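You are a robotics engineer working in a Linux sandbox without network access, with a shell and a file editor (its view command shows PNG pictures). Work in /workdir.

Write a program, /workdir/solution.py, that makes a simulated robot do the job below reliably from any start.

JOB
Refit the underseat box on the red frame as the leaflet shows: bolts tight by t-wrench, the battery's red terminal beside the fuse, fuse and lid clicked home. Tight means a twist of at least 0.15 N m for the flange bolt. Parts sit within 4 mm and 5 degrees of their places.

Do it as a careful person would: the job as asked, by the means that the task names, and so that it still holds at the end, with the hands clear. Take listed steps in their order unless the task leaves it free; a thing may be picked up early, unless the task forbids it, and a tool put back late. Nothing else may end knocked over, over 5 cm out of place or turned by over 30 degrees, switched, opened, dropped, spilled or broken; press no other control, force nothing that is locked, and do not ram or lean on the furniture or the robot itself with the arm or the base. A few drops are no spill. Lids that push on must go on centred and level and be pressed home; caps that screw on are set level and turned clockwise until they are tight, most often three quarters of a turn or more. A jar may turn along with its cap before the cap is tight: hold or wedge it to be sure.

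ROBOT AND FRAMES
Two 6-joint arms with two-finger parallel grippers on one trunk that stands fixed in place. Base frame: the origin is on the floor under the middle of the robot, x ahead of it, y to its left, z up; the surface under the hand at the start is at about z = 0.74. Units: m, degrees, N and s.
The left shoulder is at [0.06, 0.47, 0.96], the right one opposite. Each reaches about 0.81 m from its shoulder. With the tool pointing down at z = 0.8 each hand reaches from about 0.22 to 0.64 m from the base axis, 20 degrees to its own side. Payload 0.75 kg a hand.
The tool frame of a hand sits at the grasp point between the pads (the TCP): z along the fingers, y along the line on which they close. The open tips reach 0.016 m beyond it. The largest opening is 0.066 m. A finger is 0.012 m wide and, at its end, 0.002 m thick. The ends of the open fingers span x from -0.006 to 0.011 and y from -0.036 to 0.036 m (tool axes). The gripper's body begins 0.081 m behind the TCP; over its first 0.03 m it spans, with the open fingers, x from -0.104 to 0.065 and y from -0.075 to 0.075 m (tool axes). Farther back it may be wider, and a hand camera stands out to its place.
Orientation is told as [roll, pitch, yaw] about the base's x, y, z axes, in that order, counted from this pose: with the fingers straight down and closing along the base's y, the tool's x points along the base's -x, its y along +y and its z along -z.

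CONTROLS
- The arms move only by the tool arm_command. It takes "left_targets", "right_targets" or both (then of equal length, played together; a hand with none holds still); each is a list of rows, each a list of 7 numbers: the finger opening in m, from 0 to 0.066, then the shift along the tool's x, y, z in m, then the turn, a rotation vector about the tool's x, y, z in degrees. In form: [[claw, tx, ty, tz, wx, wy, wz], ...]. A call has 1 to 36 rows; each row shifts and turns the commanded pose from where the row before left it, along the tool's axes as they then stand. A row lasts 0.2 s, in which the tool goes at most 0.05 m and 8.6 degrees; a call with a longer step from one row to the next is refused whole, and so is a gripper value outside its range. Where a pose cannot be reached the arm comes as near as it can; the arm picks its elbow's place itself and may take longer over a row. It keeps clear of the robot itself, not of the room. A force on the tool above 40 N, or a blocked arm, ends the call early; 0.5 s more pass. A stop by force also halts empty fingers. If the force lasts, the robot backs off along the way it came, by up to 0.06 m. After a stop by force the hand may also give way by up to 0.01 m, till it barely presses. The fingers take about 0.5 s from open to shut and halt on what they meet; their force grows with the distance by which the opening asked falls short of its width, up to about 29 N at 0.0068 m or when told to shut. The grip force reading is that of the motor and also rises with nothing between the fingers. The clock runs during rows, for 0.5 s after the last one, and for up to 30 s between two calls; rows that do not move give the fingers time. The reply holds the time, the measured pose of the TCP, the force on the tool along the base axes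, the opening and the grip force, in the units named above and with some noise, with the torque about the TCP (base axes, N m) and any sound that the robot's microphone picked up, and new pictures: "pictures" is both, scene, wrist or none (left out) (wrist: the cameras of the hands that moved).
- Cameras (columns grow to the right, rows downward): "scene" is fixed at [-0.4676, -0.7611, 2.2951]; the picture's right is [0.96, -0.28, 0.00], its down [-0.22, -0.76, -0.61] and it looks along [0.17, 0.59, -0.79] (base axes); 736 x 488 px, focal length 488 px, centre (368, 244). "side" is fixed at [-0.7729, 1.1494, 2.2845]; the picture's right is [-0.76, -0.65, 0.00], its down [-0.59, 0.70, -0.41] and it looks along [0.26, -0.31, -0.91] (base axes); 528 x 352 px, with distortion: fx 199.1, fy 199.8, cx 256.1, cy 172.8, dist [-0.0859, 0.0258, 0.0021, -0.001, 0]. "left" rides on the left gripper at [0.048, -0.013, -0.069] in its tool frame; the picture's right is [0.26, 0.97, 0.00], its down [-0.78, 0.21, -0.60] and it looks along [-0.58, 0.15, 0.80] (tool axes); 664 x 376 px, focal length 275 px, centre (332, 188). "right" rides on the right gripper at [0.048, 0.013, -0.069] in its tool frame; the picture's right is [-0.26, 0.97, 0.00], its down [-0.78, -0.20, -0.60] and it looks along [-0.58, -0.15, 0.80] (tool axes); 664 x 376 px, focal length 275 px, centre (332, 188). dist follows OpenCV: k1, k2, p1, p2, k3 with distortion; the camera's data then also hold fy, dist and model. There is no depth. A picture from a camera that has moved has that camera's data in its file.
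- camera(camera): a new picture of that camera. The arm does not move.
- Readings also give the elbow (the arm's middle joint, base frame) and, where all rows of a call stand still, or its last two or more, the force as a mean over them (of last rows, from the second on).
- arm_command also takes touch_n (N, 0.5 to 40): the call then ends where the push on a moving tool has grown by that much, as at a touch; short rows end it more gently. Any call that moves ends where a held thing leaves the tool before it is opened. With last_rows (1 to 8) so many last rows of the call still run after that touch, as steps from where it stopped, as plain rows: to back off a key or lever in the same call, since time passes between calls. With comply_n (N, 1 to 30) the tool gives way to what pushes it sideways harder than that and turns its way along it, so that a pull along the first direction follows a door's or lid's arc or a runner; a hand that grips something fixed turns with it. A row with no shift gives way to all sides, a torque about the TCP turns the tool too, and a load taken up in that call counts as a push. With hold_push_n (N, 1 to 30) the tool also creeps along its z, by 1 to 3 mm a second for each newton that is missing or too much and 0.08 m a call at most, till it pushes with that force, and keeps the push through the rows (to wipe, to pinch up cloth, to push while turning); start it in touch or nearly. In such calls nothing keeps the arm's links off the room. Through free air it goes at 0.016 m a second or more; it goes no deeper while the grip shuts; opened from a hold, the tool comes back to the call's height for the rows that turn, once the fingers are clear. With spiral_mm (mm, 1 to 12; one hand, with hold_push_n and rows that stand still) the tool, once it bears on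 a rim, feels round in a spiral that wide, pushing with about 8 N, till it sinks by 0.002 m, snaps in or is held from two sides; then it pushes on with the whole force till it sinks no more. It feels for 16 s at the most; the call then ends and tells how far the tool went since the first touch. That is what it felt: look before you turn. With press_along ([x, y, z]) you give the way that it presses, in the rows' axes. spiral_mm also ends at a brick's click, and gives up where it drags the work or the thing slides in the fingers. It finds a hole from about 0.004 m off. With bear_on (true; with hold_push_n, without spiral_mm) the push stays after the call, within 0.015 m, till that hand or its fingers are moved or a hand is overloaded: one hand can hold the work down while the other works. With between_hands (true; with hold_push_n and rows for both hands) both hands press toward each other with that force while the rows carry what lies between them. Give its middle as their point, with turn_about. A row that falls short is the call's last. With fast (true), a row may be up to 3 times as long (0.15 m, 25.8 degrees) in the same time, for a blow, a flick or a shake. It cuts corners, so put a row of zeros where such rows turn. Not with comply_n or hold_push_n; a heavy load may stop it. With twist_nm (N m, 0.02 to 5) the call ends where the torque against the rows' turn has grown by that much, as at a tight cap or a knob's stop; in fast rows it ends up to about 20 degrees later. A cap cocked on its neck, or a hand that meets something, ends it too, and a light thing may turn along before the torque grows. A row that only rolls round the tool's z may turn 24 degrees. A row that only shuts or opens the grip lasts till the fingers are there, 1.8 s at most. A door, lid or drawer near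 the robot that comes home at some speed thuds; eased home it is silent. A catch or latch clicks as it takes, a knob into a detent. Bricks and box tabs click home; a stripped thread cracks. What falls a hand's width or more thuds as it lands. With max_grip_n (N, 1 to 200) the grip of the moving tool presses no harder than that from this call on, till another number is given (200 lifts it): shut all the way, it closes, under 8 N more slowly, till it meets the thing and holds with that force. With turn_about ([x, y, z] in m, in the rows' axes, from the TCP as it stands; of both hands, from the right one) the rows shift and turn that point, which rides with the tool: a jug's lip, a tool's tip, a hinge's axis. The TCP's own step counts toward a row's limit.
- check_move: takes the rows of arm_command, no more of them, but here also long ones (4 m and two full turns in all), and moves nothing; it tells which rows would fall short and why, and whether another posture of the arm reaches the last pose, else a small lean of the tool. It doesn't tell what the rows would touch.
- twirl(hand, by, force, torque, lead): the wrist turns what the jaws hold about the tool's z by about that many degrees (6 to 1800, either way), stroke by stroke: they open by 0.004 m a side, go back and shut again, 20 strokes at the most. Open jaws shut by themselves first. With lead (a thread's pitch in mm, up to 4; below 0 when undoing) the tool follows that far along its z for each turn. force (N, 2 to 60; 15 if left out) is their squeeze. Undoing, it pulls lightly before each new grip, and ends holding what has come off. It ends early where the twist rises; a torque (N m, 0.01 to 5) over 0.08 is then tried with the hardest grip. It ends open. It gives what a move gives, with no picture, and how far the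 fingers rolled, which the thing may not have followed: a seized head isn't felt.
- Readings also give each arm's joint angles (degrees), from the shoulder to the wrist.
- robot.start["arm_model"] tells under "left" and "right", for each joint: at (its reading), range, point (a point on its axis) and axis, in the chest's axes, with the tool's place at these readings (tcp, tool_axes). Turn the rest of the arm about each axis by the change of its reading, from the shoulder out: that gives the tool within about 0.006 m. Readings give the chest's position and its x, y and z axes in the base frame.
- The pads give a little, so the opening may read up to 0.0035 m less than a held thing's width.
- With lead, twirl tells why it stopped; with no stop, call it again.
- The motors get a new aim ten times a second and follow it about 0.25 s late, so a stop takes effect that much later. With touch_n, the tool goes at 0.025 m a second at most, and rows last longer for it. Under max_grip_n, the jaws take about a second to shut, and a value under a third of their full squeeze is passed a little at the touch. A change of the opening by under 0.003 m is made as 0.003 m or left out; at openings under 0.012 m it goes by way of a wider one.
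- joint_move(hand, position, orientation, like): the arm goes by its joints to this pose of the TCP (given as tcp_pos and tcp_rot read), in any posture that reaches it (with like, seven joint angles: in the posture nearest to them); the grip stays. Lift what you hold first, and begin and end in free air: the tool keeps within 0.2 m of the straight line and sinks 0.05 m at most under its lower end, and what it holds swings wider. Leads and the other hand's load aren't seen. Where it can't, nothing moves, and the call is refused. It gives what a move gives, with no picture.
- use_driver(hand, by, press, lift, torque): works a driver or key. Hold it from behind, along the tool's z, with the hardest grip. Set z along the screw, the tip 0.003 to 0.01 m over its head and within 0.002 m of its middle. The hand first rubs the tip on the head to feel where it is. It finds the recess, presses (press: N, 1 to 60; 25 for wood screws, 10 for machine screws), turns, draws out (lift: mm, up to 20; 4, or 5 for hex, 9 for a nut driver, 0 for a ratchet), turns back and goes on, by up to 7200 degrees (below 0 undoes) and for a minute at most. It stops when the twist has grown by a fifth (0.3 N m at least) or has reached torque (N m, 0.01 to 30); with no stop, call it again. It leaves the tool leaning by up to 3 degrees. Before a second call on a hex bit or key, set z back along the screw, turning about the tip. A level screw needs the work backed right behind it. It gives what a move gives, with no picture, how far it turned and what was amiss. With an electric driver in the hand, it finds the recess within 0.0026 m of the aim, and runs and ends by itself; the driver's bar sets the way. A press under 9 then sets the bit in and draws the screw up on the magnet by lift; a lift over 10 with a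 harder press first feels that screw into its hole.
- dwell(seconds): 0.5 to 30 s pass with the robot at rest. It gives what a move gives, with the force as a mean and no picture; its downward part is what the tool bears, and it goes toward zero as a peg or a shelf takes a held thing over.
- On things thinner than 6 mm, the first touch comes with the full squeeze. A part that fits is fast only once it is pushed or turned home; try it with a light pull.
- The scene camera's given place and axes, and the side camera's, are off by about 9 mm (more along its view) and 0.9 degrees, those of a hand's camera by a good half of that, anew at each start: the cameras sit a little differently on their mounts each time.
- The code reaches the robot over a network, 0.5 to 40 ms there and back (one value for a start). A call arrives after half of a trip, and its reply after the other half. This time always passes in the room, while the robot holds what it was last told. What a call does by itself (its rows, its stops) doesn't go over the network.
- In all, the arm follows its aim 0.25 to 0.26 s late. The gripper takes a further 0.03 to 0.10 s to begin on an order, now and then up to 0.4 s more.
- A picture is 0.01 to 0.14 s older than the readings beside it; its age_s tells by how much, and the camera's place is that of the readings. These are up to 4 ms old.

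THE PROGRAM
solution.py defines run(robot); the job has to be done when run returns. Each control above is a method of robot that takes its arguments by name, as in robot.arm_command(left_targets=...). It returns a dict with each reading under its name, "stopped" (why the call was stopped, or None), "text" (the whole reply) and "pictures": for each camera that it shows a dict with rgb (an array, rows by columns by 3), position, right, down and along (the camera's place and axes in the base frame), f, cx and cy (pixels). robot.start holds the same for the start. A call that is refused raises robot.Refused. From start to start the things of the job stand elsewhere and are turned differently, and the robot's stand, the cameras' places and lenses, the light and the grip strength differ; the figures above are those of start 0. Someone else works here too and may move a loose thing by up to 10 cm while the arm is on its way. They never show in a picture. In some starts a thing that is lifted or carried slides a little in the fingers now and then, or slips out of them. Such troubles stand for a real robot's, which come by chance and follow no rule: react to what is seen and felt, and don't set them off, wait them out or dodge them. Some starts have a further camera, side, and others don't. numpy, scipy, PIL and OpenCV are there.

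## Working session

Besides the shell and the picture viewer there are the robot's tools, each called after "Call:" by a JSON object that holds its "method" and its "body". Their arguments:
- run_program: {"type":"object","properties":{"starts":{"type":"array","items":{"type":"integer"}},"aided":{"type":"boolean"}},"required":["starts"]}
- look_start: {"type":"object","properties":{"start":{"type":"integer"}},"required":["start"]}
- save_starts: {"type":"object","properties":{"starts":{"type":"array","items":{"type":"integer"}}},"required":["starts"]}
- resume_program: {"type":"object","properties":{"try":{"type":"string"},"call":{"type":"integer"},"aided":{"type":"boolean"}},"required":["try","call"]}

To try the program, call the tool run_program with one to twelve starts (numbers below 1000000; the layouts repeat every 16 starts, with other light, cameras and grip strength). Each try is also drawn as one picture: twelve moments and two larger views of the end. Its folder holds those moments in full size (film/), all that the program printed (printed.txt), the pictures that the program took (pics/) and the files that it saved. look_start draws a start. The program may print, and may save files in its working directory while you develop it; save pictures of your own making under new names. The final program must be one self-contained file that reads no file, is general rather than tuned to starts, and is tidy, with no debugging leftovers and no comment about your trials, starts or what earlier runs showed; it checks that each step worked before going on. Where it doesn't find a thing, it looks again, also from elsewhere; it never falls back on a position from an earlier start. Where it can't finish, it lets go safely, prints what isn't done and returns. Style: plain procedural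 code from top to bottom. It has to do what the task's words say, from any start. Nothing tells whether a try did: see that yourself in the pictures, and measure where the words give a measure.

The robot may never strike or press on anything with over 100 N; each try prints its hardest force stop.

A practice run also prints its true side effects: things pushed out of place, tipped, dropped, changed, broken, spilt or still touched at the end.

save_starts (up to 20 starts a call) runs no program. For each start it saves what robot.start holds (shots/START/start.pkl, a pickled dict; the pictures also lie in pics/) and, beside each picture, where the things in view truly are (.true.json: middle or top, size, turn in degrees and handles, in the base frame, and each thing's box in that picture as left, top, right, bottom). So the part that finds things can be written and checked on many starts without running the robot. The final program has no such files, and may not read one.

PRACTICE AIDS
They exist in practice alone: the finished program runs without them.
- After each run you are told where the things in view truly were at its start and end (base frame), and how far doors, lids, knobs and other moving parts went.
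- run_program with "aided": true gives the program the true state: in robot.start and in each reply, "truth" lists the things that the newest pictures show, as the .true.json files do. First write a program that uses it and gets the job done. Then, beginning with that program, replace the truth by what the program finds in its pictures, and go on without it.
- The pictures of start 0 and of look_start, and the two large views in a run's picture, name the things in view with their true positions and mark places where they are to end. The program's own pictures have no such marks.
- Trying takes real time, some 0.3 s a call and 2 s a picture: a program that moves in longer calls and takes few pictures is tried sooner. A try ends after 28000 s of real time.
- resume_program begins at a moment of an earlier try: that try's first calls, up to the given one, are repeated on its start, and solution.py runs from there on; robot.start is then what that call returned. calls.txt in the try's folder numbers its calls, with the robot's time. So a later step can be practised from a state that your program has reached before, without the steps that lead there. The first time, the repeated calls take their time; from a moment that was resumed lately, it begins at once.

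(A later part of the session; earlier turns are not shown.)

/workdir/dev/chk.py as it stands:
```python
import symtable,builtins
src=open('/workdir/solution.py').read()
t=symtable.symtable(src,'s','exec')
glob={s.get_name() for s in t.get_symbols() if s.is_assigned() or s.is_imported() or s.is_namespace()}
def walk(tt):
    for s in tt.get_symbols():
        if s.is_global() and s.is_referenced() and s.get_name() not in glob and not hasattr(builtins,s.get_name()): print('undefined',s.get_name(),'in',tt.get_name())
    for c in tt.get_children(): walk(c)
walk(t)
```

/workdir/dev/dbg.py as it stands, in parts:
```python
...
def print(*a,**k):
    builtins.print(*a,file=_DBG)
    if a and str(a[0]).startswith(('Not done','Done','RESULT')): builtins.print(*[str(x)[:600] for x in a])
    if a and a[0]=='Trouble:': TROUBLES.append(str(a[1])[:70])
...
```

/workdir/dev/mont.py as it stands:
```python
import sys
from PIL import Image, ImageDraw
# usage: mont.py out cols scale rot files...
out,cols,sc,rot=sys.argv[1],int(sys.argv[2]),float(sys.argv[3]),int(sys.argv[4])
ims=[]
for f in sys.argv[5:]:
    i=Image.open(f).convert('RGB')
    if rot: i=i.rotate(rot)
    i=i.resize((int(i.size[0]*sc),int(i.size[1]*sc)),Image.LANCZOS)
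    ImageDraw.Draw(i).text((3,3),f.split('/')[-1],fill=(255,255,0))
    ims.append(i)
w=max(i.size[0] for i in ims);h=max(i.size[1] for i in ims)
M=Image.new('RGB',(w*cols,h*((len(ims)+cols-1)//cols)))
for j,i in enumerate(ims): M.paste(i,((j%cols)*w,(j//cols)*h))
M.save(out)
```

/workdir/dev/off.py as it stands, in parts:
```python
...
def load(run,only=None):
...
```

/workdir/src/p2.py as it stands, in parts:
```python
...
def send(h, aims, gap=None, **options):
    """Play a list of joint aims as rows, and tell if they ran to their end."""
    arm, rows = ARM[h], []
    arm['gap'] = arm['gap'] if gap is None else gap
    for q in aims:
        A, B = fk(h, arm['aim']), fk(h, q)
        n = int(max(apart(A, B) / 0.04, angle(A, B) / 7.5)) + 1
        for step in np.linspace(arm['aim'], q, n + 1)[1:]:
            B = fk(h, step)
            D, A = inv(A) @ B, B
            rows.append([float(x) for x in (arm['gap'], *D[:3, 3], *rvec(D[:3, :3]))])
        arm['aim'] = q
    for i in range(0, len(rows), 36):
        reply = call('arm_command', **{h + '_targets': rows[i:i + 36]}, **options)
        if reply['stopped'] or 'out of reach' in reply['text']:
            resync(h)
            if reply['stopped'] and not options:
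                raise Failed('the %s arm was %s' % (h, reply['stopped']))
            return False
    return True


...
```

```bash
cd /workdir; ls runs/077_start140/pics | grep png | sort -n | awk '{printf "%s ",$0}' | sed 's/.png//g; s/_left/L/g; s/_right/R/g; s/_scene/S/g'; echo; cat dev/off.py | head -80; cat dev/mk.sh; ls dev
```

```text
000L 000R 000S 000_side 008L 010L 013L 015L 018L 020L 023L 025L 028L 030L 033L 035L 038L 040L 043L 045L 048L 050L 053L 055L 060R 062R 065R 067R 070R 072R 075R 077R 079R 082R 084R 087R 089R 092R 094R 096R 099R 101R 103R 107R 112L 114L 117L 119L 121L 123L 126L 128L 130L 134R 136R 138R 140R 143R 146R 154R 157R 159L 161L 169R 171L 173L 176R 179L 181L 185R 187L 190L 200L 202L 204L 206L 209L 211L 214R 216R 218R 222L 224L 226L 241L 243L 245L 249R 251R 253R 256L 258L 260L 263L 265L 267L 269L 271L 273L 276L 281L 283L 295L 297L 299L 301L 303L 305L 307L 309L 312L 314L 329L 331L 333L 335L 337L 346L 348L 363L 365L 367L 369L 371L 373L 375L 378L 380L 382L 385L 387L 389L 391L 393L 395L 398L 400L 403L 405L 408L 410L 412L 416L 418L 420L 422L 424L 426L 428L 430L 432L 435L 437L 447L 449L 463L 465L 468R 470R 472R 475L 477L 480L 482L 484L 496R 498R 501R 511R 513R 525R 527R 529R 531R 533R 537L 539L 542L 557R 559R 561R 568R 570R 583R 585R 589L 591L 593L 595L 602R 604R 605L 613R 614R 615L 626R 627L 632R 633L 644L 649L 654L 660L 665L 670L 675L 680L 685L 691L 696L 701L 706L 711L 716L 722L 727L 732L 737L 742L 744L 746L 757R 759R 760L 768R 769R 770L 783L 796L 798L 807R 809R 810L 820R 821R 822L 827R 830R 831L 844R 845R 846L 852R 854R 855L 868R 869R 870L 876R 877L 887R 888L 894R 895L 901R 902L 907R 908L 919R 920L 925R 927R 928L 931R 943L 945L 946R 949L 958R 960R 961L 972R 973R 974L 979R 981R 982L 992R 993R 994L 999R 1002R 1003L 1016R 1017R 1018L 1023R 1025R 1026L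 1038R 1039R 1040L 1045R 1047R 1048L 1059R 1060R 1061L 1070R 1071L 1076R 1077L 1082R 1083L 1090R 1091L 1096R 1097L 1106R 1107L 1120R 1122R 1123L 1126R 1138L 1140L 1141R 1144L 1152R 1154R 1155L 1159R 1160R 1161L 1173L 
"offline access to the program's functions"
import pickle,sys,glob,time,json
for _f in sorted(glob.glob('/workdir/src/p*.py')): exec(compile(open(_f).read(),_f,'exec'))
exec(open('/workdir/dev/c0.py').read().split('def cal0')[0])
np.set_printoptions(precision=4,suppress=True,linewidth=200)
class Dummy:
    def __init__(s,n): s.start=pickle.load(open(f'/workdir/shots/{n}/start.pkl','rb'))
    Refused=RuntimeError
    def joint_move(s,**k): return s.start
def cal0():
    for h in HANDS: ARM[h]['base'],ARM[h]['offsets'],ARM[h]['mount']=[np.array(a) for a in CAL0[h]]
begin(Dummy(0));cal0()
def rundir(run): return glob.glob('/workdir/runs/%03d_*'%int(run))[0] if str(run).isdigit() else '/workdir/runs/'+run
def oldviews(run,calls=None):
    L=pickle.load(open(rundir(run)+'/log.pkl','rb'));V=[]
    for i,(n,kw,e,cmd) in enumerate(L):
        if 't' in e: NOW['read']=e
        for h,p in e.get('pictures',{}).items():
            if h in HANDS and (calls is None or i in calls): V.append(place_view(dict(hand=h,rgb=p['rgb'],q=joints(h),gap=opening(h),call=i)))
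    return V
def gam(im,g=0.7): return (255*(im/255)**g).astype(np.uint8)
def overlay(v,model,T,size=300,margin=12,g=0.8,solids=(),col=(0,255,0)):
    P,n,w=seen_edges(v,model,T,solids);al=project(v['camera'],at(T,model['points']))
    c=np.clip((al.min(0)+al.max(0))/2,0,[663,375]);r=min(np.ptp(al,axis=0).max()/2+margin,330);s=size/(2*r)
    M=np.array([[s,0,size/2-s*c[0]],[0,s,size/2-s*c[1]]])
    im=cv2.warpAffine(gam(v['rgb'],g),M,(size,size),flags=cv2.INTER_CUBIC)
    for p in project(v['camera'],P)*s+M[:,2]: cv2.circle(im,tuple(np.clip(p*4,-9999,9999).round().astype(int).tolist()),4,col,-1,shift=2)
    return im
def sheet(ims,cols=4,sc=1,labels=None,out='/workdir/tmp/a.png'):
    ims=[cv2.resize(np.ascontiguousarray(i),None,fx=sc,fy=sc,interpolation=cv2.INTER_AREA if sc<1 else cv2.INTER_CUBIC) for i in ims]
    h=max(i.shape[0] for i in ims);w=max(i.shape[1] for i in ims)
    M=np.zeros((h*((len(ims)+cols-1)//cols),w*cols,3),np.uint8)
    for j,i in enumerate(ims):
        if i.ndim==2: i=np.dstack([i]*3)
        i=i.copy()
        if labels is not None: cv2.putText(i,str(labels[j]),(3,14),0,0.5,(255,255,0),1)
        M[(j//cols)*h:(j//cols)*h+i.shape[0],(j%cols)*w:(j%cols)*w+i.shape[1]]=i
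    cv2.imwrite(out,M[:,:,::-1])
def desc(T): return '%s tilt %.1f az %.1f yaw %.1f'%((T[:3,3]*1000).round(1),slant(T[:3,2]),bearing(T[:3,2]),bearing(T[:3,0]))
def load(run,only=None):
    D=pickle.load(open(rundir(run)+'/log.pkl','rb'));ARM.update(D['arm']);[ARM[h].setdefault('bias',np.zeros(3)) for h in HANDS];WORLD.clear();WORLD.update(D['world']);NOW.update(D['now'])
    PLACE.clear();PLACE.update(D.get('place',{}));TENSORS.clear();NOW['extra']=D.get('extra')
    F=sorted((f for f in glob.glob(rundir(run)+'/pics/*t.png')),key=lambda f:int(f.split('/')[-1].split('_')[0]))[-len(D['pics']):]
    for i,v in enumerate(D['pics']):
        v['number']=(run,i)
        if 'rgb' not in v and (only is None or only(v)): v['rgb']=cv2.imread(F[i])[:,:,::-1].copy();assert v['hand'] in F[i]
        if 'rgb' in v: v['free']=free_pixels(v['hand'],v['gap'])
    return D['pics'],D['log']
def views0():
    "the 153 calibrated views of start 0 before anything was moved"
    V,R,*_=pickle.load(open('/workdir/tmp/kba_full.pkl','rb'));W=[]
    for v,T in zip(V,R[0]): W.append(dict(hand=v['h'],rgb=v['rgb'],camera=T,gap=v['gap'],free=free_pixels(v['h'],v['gap']),call=len(W)))
    return W
def seeing(V,p,far=0.3,border=40):
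    out=[]
    for v in V:
        u=project(v['camera'],p);d=np.linalg.norm(v['camera'][:3,3]-p)
        if d<far and border<u[0]<664-border and border<u[1]<376-border and v['free'][int(u[1]),int(u[0])] and (p-v['camera'][:3,3])@v['camera'][:3,2]>0: out.append((d,len(out),v))
    return [v for _,_,v in sorted(out)]
def fitdims(groups,build,p,spread,steps=(1,0.5,0.25),solids=()):
    "groups: list of [views,T]"
    p=dict(p)
    def sc(p):
        m=build(**p);return np.mean([edge_scores(V,m,T,np.zeros((1,6)),0,solids)[0][0] for V,T in groups])
    for st in steps:
        for g in groups: g[1]=refine(g[0],build(**p),g[1],spread,(1,0,0,0),solids)[0]
        best=sc(p)
        for k in p:
            for d in(st,-st):
                while True:
                    n=dict(p);n[k]+=d;s=sc(n)
                    if s<=best: break
                    p,best=n,s
        print(p,round(best,4),[desc(g[1]) for g in groups])
    return p
def ortho(v,O,ex,ey,w,h,res):
    W,H=int(w/res),int(h/res);T=v['camera']
    A=np.c_[np.array(ex)*res,np.array(ey)*res,np.array(O)-np.array(ex)*res*(W-1)/2-np.array(ey)*res*(H-1)/2-T[:3,3]]
    return cv2.warpPerspective(v['rgb'],LENS@T[:3,:3].T@A,(W,H),flags=cv2.INTER_CUBIC|cv2.WARP_INVERSE_MAP)
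def grid(im,res,step=0.01,c=(0,0),sg=(1,1)):
#!/bin/bash
# usage: mk.sh [dev modules...]  -> solution.py = src/p*.py + dev modules
cd /workdir; f=""; for a in "$@"; do f="$f dev/$a.py"; done; cat src/p*.py $f > solution.py; python -c "import ast;ast.parse(open('solution.py').read())"
python dev/chk.py
ba0.py
ba1.py
base0.py
bx.py
c0.py
c1.py
cal0.py
chk.py
cv.py
dbg.py
e1.py
e10.py
e11.py
e12.py
e13.py
e14.py
e15.py
e16.py
e17.py
e18.py
e19.py
e2.py
e20.py
e21.py
e22.py
e23.py
e24.py
e25.py
e26.py
e3.py
e30.py
e31.py
e32.py
e33.py
e34.py
e4.py
e5.py
e6.py
e7.py
e8.py
e9.py
edgefit.py
final.sh
fit0.py
jam.py
k2.py
k3.py
kba.py
kin.py
last.py
lay.py
ld.py
mk.sh
mont.py
mot0.py
mot1.py
off.py
old_p6.py
ortho.py
s8.py
sh.py
short.py
stop.py
stop2.py
stops.py
sub.py
sv.py
truth.py
w0.py
w1.py
```

```bash
cd /workdir; P=runs/077_start140/pics; python dev/mont.py tmp/a.png 4 0.6 0 $P/744_left.png $P/746_left.png $P/757_right.png $P/759_right.png $P/760_left.png $P/768_right.png $P/769_right.png $P/770_left.png $P/783_left.png $P/796_left.png $P/798_left.png $P/807_right.png $P/809_right.png $P/810_left.png $P/820_right.png $P/821_right.png $P/822_left.png $P/827_right.png $P/830_right.png $P/831_left.png $P/844_right.png $P/845_right.png $P/846_left.png $P/852_right.png; python - <<'E'
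import json
print(json.load(open('/workdir/runs/077_start140/pics/845_right.json')))
E
cat dev/dbg.py; cat dev/stop.py
```

```text
{'position': [0.55, -0.0057, 0.9369], 'right': [-0.042, -0.1034, -0.9938], 'down': [-0.9951, -0.0851, 0.0509], 'along': [-0.0898, 0.991, -0.0993], 'f': 275.4, 'cx': 332.0, 'cy': 188.0, 'age_s': 0.081}
import pickle,time,traceback
np.set_printoptions(suppress=True,linewidth=200,precision=3)
import builtins
_DBG=open('debug.txt','w',buffering=1)
def print(*a,**k):
    builtins.print(*a,file=_DBG)
    if a and str(a[0]).startswith(('Not done','Done','RESULT')): builtins.print(*[str(x)[:600] for x in a])
    if a and a[0]=='Trouble:': TROUBLES.append(str(a[1])[:70])
TROUBLES=[];LOG=[];EXTRA=[];PICS=[];SEEN=set()
_call,_snap=call,snap
def call(control,**kw):
    r=_call(control,**kw)
    if 'truth' in r: NOW['truth']=r['truth']
    for l in r['text'].split('\n'):
        k=l.split(':')[0]
        if not any(s in k for s in('_tcp','_force','_torque','_gap','_joint','_elbow','chest','allow a turn','mean force','age_s','camera','picture','taken','stops so far')) and k!='t' and l.strip(): print('   [%d %s] %s'%(BASE[0]+len(LOG)+1,control,l[:300]))
    LOG.append((control,kw,{k:v for k,v in r.items() if k not in('pictures',)}))
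    return r
def snap(h):
    v=_snap(h);v['call']=len(LOG);v['truth']=NOW.get('truth');v['t']=NOW['read']['t'];v['other']=joints(OTHER[h]);PICS.append({k:x for k,x in v.items() if k not in('rgb','free')});return v
def dump():
    pickle.dump(dict(log=LOG,pics=PICS,arm=ARM,world=WORLD,place=PLACE,extra=EXTRA,now={k:v for k,v in NOW.items() if k not in('robot','is','spy')}),open('log.pkl','wb'))
def desc(T): return '%s tilt %.1f az %.1f yaw %.1f'%((T[:3,3]*1000).round(1),slant(T[:3,2]),bearing(T[:3,2]),bearing(T[:3,0]))
def show(tag,h):
    r=NOW['read'];print('[%d]'%len(LOG),tag,'t',r['t'],'pad',(at(here(h),PAD)*1000).round(1),'miss',((at(here(h),PAD)-at(goal(h),PAD))*1000).round(1),'dq',(joints(h)-ARM[h]['q']).round(1),'F',r[h+'_wrist_force'],'M',r[h+'_ft_torque'],'gap',r[h+'_finger_gap'],r[h+'_finger_force'])
def tell(*names):
    for t in NOW.get('truth') or []:
        if any(n in t['name'] for n in names): print('   truth',t['name'],t['centre'],t['yaw'],t['tilt'],{k:v for k,v in t.items() if k not in('name','centre','yaw','tilt','size','box','foot_top_z')})
_settle=settle
def settle(h,T,point=PAD,*a,**k):
    n=len(LOG);r=_settle(h,T,point,*a,**k)
    print('   settle',r,len(LOG)-n,((at(here(h),point)-at(T,point))*1000).round(1),rvec((here(h)@inv(T))[:3,:3]).round(1));return r
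NAMES={'box':'underseat box','battery':'slim battery','lid':'battery lid','fuse':'fuse block','bolt':'flange bolt','wrench':'short t-wrench'}
def truly(name,P):
    "nearest true thing of that kind in the recent pictures"
    n=name.split()[0];m=KIND[n]['model']['points'];c=at(P,(m.min(0)+m.max(0))/2)
    for v in PICS[::-1][:12]:
        L=[(np.linalg.norm(c-t['centre']),i,t) for i,t in enumerate(v['truth'] or []) if t['name']==NAMES[n]]
        if L and min(L)[0]<0.03:
            t=min(L)[2];return '| TRUE off %s yaw %.0f tilt %.0f'%(((c-t['centre'])*1000).round(1),t['yaw'],t['tilt'])
    return '| none'
def spy(h):
    if 'truth' not in NOW: return ''
    snap(h);return truly(ARM[h]['thing'],held(h))
NOW['extra']=EXTRA;NOW['is']=truly;NOW['spy']=spy
import glob,os
BASE=[0];STOP=[99];TRIES=[9]
_do=do
def state(): return dict(arm=ARM,world=WORLD,place=PLACE,fitted=FITTED,threads={n:(p,[{k:v[k] for k in('hand','q')} for v in V]) for n,(p,V) in THREADS.items()},now={k:v for k,v in NOW.items() if k not in('robot','is','spy','extra')},random=RANDOM.bit_generator.state)
def do(step,arguments):
    k=next((i for i,s in enumerate(STEPS) if s[1:]==(step,arguments)),-1)
    if k>=0:
        call('dwell',seconds=0.5)
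        pickle.dump(dict(state(),k=k,calls=BASE[0]+len(LOG)),open('ck_%02d.pkl'%k,'wb'))
    print('== step',k,STEPS[k][0] if k>=0 else 'end','call',BASE[0]+len(LOG),'t',NOW['read']['t'],'cpu %.0f'%time.process_time(),'pics',len(PICS),time.strftime('%H:%M:%S'))
    if k>=STOP[0]: return False
    def traced(*a):
        try: step(*a)
        except Failed: snapfail();print(''.join(traceback.format_exc().splitlines(True)[3::2][:0]),[f.name for f in traceback.extract_tb(sys.exc_info()[2])]);raise
        except Exception: snapfail();print('CRASH',traceback.format_exc());raise
    n=[0]
    def limited(*a):
        n[0]+=1
        if n[0]>TRIES[0] and k>=0: raise KeyboardInterrupt
        traced(*a)
    try: return _do(limited,arguments)
    except KeyboardInterrupt: return False
import sys
_run,_begin=run,begin
def resume(robot):
    for f in sorted(glob.glob('/workdir/runs/*/ck_*.pkl'),key=os.path.getmtime)[::-1]:
        D=pickle.load(open(f,'rb'));r=D['now']['read']
        if abs(r['t']-robot.start['t'])<0.35 and np.abs(np.subtract(r['left_tcp_pos'],robot.start['left_tcp_pos'])).max()<0.002:
            ARM.update(D['arm']);WORLD.update(D['world']);PLACE.update(D['place']);FITTED.update(D['fitted']);THREADS.update(D.get('threads',{}));NOW.update(D['now']);RANDOM.bit_generator.state=D['random']
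            NOW.update(robot=robot,read=robot.start);cv2.setNumThreads(1);BASE[0]=D['calls'];print('resumed',f);return D['k']
    raise RuntimeError('no checkpoint at %s'%robot.start['t'])
def run(robot):
    try:
        if robot.start['t']==0: return _run(robot)
        left=STEPS[resume(robot):]
        while left and do(*left[0][1:]): left.pop(0)
        do(recover,())
        print('Not done: '+left[0][0] if left else 'Done.')
    except BaseException: print(traceback.format_exc());raise
    finally:
        print('RESULT t',NOW['read']['t'],'cpu %.0f'%time.process_time(),'calls',len(LOG),'pics',len(PICS),'troubles',TROUBLES);dump()
def snapfail():
    tb=sys.exc_info()[2];loc=[]
    while tb:
        f=tb.tb_frame;loc.append((f.f_code.co_name,{k:v for k,v in f.f_locals.items() if isinstance(v,(str,float,int,np.ndarray))}));tb=tb.tb_next
    pickle.dump(dict(state(),loc=loc),open('fail_%d.pkl'%(BASE[0]+len(LOG)),'wb'))
STOP[0]=99;TRIES[0]=5
```

View /workdir/tmp/a.png

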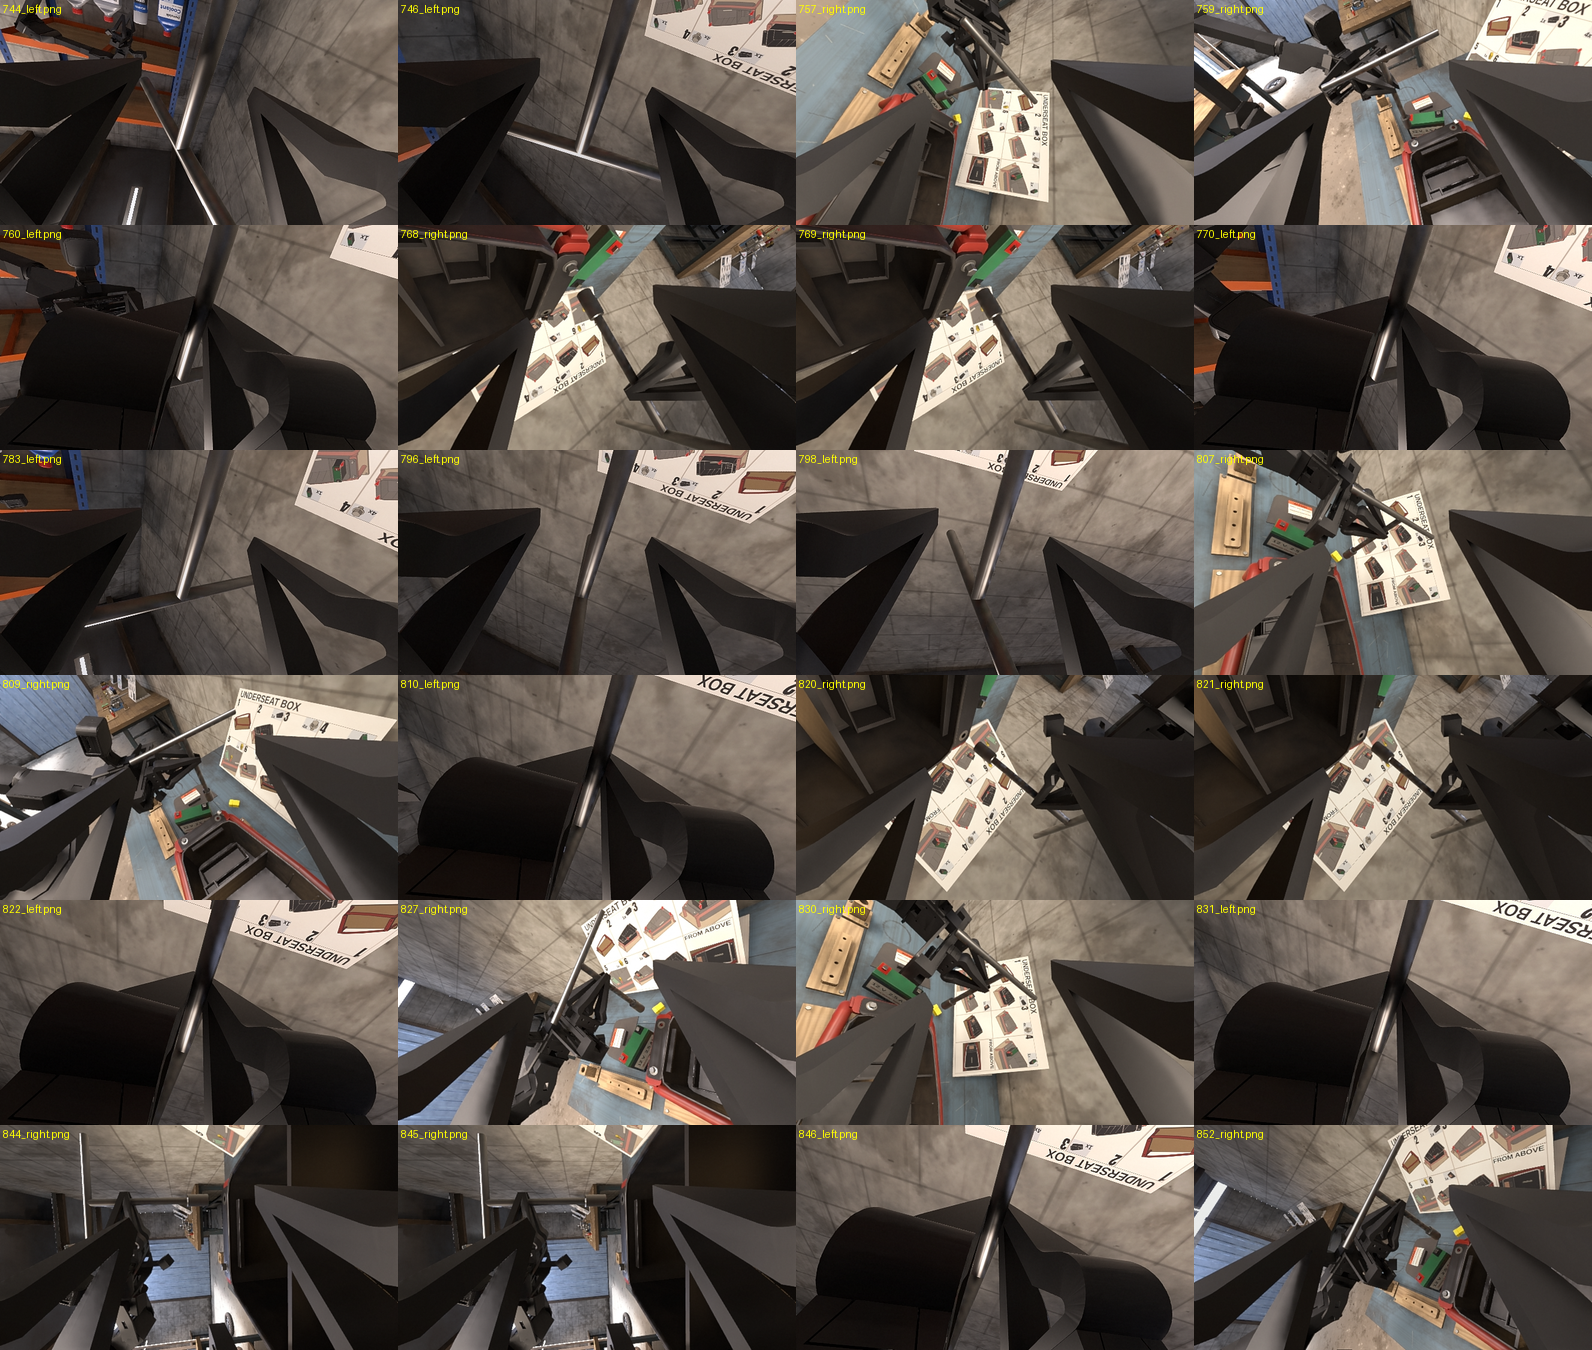

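```bash
cd /workdir; P=runs/077_start140/pics; python - <<'E'
import cv2,numpy as np,json
P='/workdir/runs/077_start140/pics/'
ims=[]
for n in ['768_right','821_right','845_right','869_right','887_right','919_right']:
    im=cv2.imread(P+n+'.png');im=(255*(im/255)**0.7).astype(np.uint8)
    c=im[60:300,172:492];c=cv2.resize(c,None,fx=2,fy=2,interpolation=cv2.INTER_CUBIC);cv2.putText(c,n,(4,16),0,0.6,(0,255,255),1);ims.append(c)
cv2.imwrite('/workdir/tmp/a.png',np.vstack([np.hstack(ims[:3]),np.hstack(ims[3:])]))
for n in ['760_left','770_left','783_left','796_left','798_left','810_left','822_left','831_left','846_left','855_left','870_left','877_left','888_left']:
    d=json.load(open(P+n+'.json'));print(n,d['position'],d['along'])
E
sed -n '738,850p' runs/077_start140/calls.txt | awk '{printf "%s:%s:%s ",$1,$2,$4}' | sed 's/arm_command/a/g'
```

```text
760_left [0.4397, 0.2835, 1.0065] [0.5245, -0.6327, 0.5697]
770_left [0.4373, 0.2787, 0.9638] [0.5809, -0.5817, 0.5694]
783_left [0.436, 0.28, 0.9345] [0.5739, -0.5715, 0.5866]
796_left [0.4157, 0.2387, 0.9366] [0.7935, -0.1201, 0.5967]
798_left [0.4196, 0.2062, 0.9363] [0.7605, 0.257, 0.5964]
810_left [0.5179, 0.2491, 1.0133] [0.7736, -0.1987, 0.6018]
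822_left [0.5174, 0.2309, 0.96] [0.8126, 0.0, 0.5829]
831_left [0.5221, 0.2475, 1.0114] [0.7756, -0.2141, 0.5937]
846_left [0.5163, 0.2312, 0.9593] [0.8048, -0.0255, 0.5931]
855_left [0.5179, 0.2487, 1.0152] [0.7855, -0.2024, 0.5847]
870_left [0.5163, 0.2312, 0.9584] [0.8089, -0.008, 0.5879]
877_left [0.5196, 0.2311, 0.9392] [0.8073, -0.0139, 0.5899]
888_left [0.5208, 0.2327, 0.9377] [0.7993, -0.0297, 0.6002]
738:1661.5:a 739:1661.5:camera 740:1664.3:a 741:1665.5:a 742:1666.6:a 743:1668.9:a 744:1672.1:a 745:1673.9:a 746:1679.8:a 747:1679.8:camera 748:1683.0:a 749:1683.0:camera 750:1683.0:camera 751:1690.9:a 752:1693.4:a 753:1695.4:a 754:1696.5:a 755:1697.6:a 756:1698.8:a 757:1700.6:a 758:1702.7:a 759:1708.2:a 760:1708.2:camera 761:1708.3:camera 762:1708.3:camera 763:1709.6:a 764:1715.4:a 765:1718.2:a 766:1724.9:a 767:1724.9:camera 768:1732.7:a 769:1734.0:a 770:1734.1:camera 771:1734.1:camera 772:1740.7:a 773:1743.2:a 774:1744.4:a 775:1745.5:a 776:1747.4:a 777:1748.8:a 778:1749.9:a 779:1751.0:a 780:1752.4:a 781:1754.1:a 782:1756.2:a 783:1762.3:a 784:1762.3:camera 785:1762.4:camera 786:1762.4:camera 787:1763.8:a 788:1770.0:a 789:1773.1:a 790:1780.0:a 791:1780.0:camera 792:1782.0:a 793:1782.0:camera 794:1782.0:camera 795:1790.3:a 796:1792.8:a 797:1794.0:a 798:1795.1:a 799:1796.2:a 800:1798.2:a 801:1799.4:a 802:1800.8:a 803:1801.9:a 804:1803.6:a 805:1805.8:a 806:1811.7:a 807:1811.7:camera 808:1811.7:camera 809:1811.8:camera 810:1813.7:a 811:1814.8:a 812:1816.0:a 813:1818.1:a 814:1820.0:a 815:1820.1:camera 816:1820.1:camera 817:1821.7:a 818:1822.8:a 819:1824.0:a 820:1825.1:a 821:1826.2:a 822:1827.5:a 823:1828.6:a 824:1830.5:a 825:1832.5:a 826:1832.5:camera 827:1832.5:camera 828:1834.0:a 829:1835.2:a 830:1836.3:a 831:1838.3:a 832:1840.2:a 833:1840.3:camera 834:1840.3:camera 835:1841.8:a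 836:1842.9:a 837:1844.0:a 838:1846.0:a 839:1847.9:a 840:1847.9:camera 841:1848.0:camera 842:1849.6:a 843:1850.7:a 844:1852.7:a 845:1854.6:a 846:1854.6:camera 847:1854.7:camera 848:1856.5:a 849:1857.7:a 850:1858.8:a 
```

View /workdir/tmp/a.png

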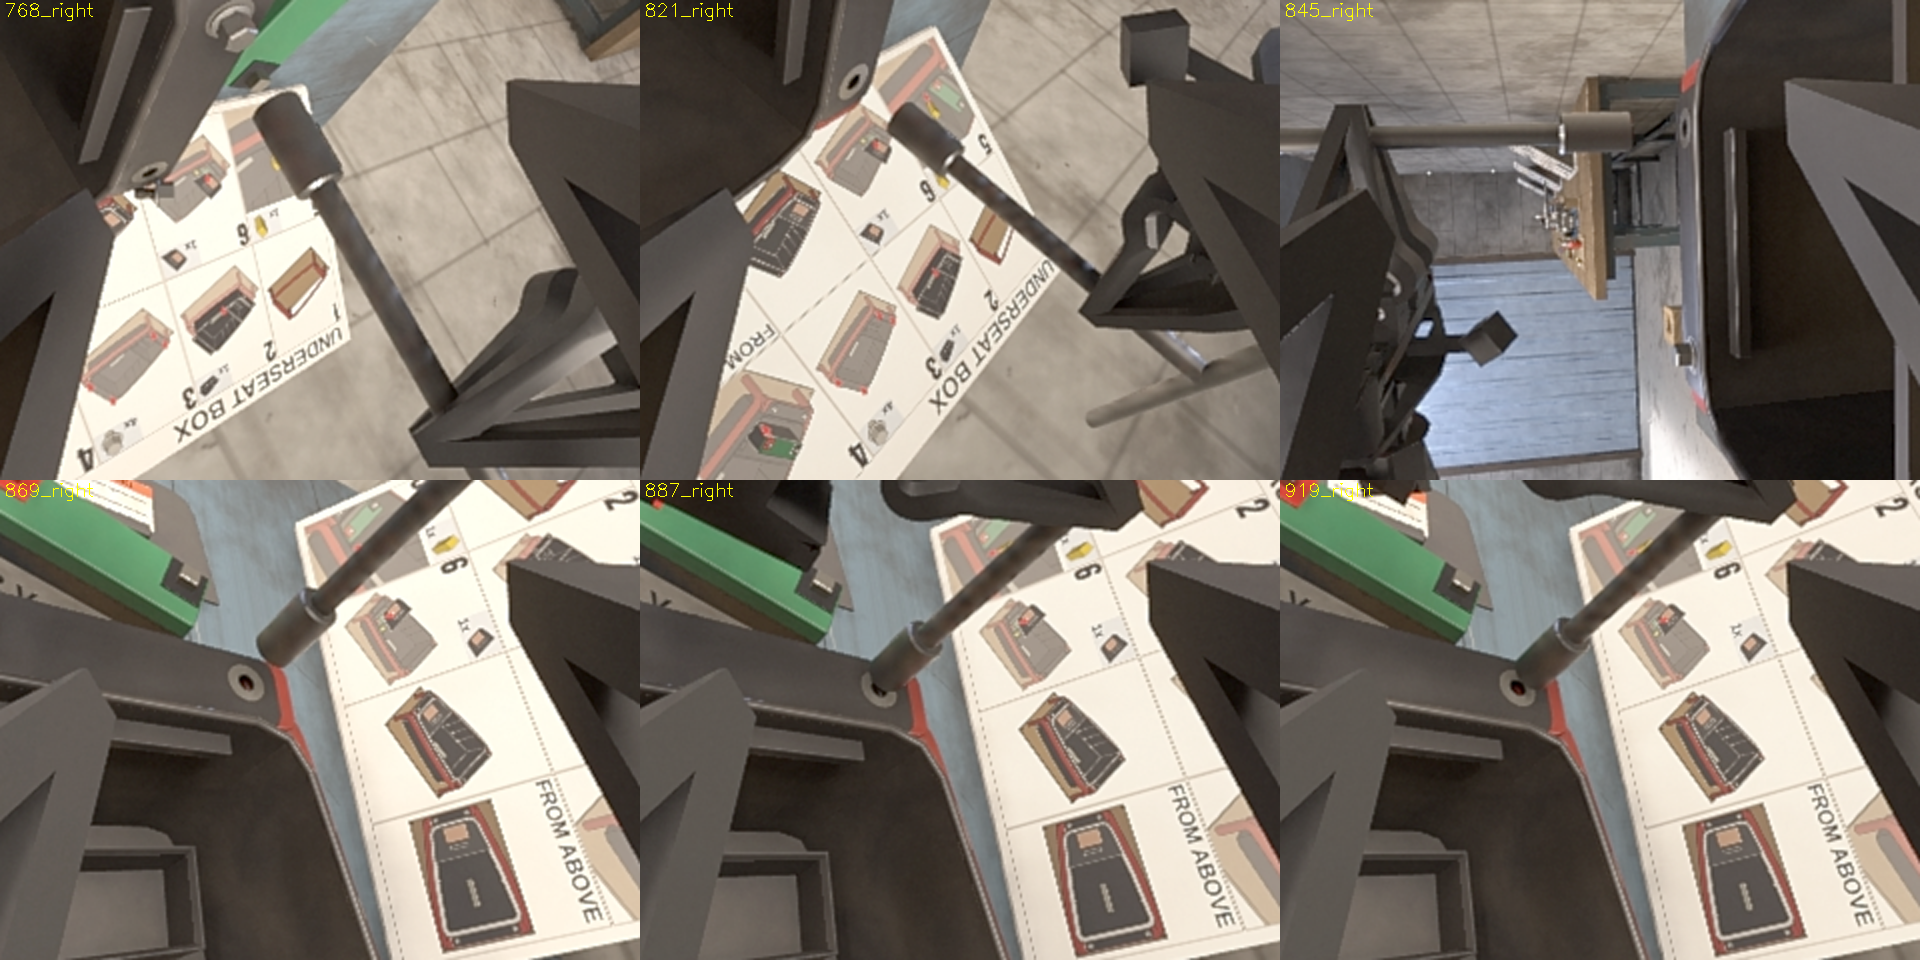

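```bash
cd /workdir; P=runs/077_start140/pics; f=""; for n in 256 258 260 263 265 267 269 271 273 276 281 283 295 297 299 301 303 305 307 309 312 314 329 331 333 335 337 346 348 363 365 367 369 371 373 375; do f="$f $P/${n}_left.png"; done; python dev/mont.py tmp/a.png 6 0.48 0 $f;  f=""; for n in 378 380 382 385 387 389 391 393 395 398 400 403 405 408 410 412 416 418 420 422 424 426 428 430 432 435 437 447 449 463 465 475 477 480 482 484; do f="$f $P/${n}_left.png"; done; python dev/mont.py tmp/b.png 6 0.48 0 $f
```

```text
(no output)
```

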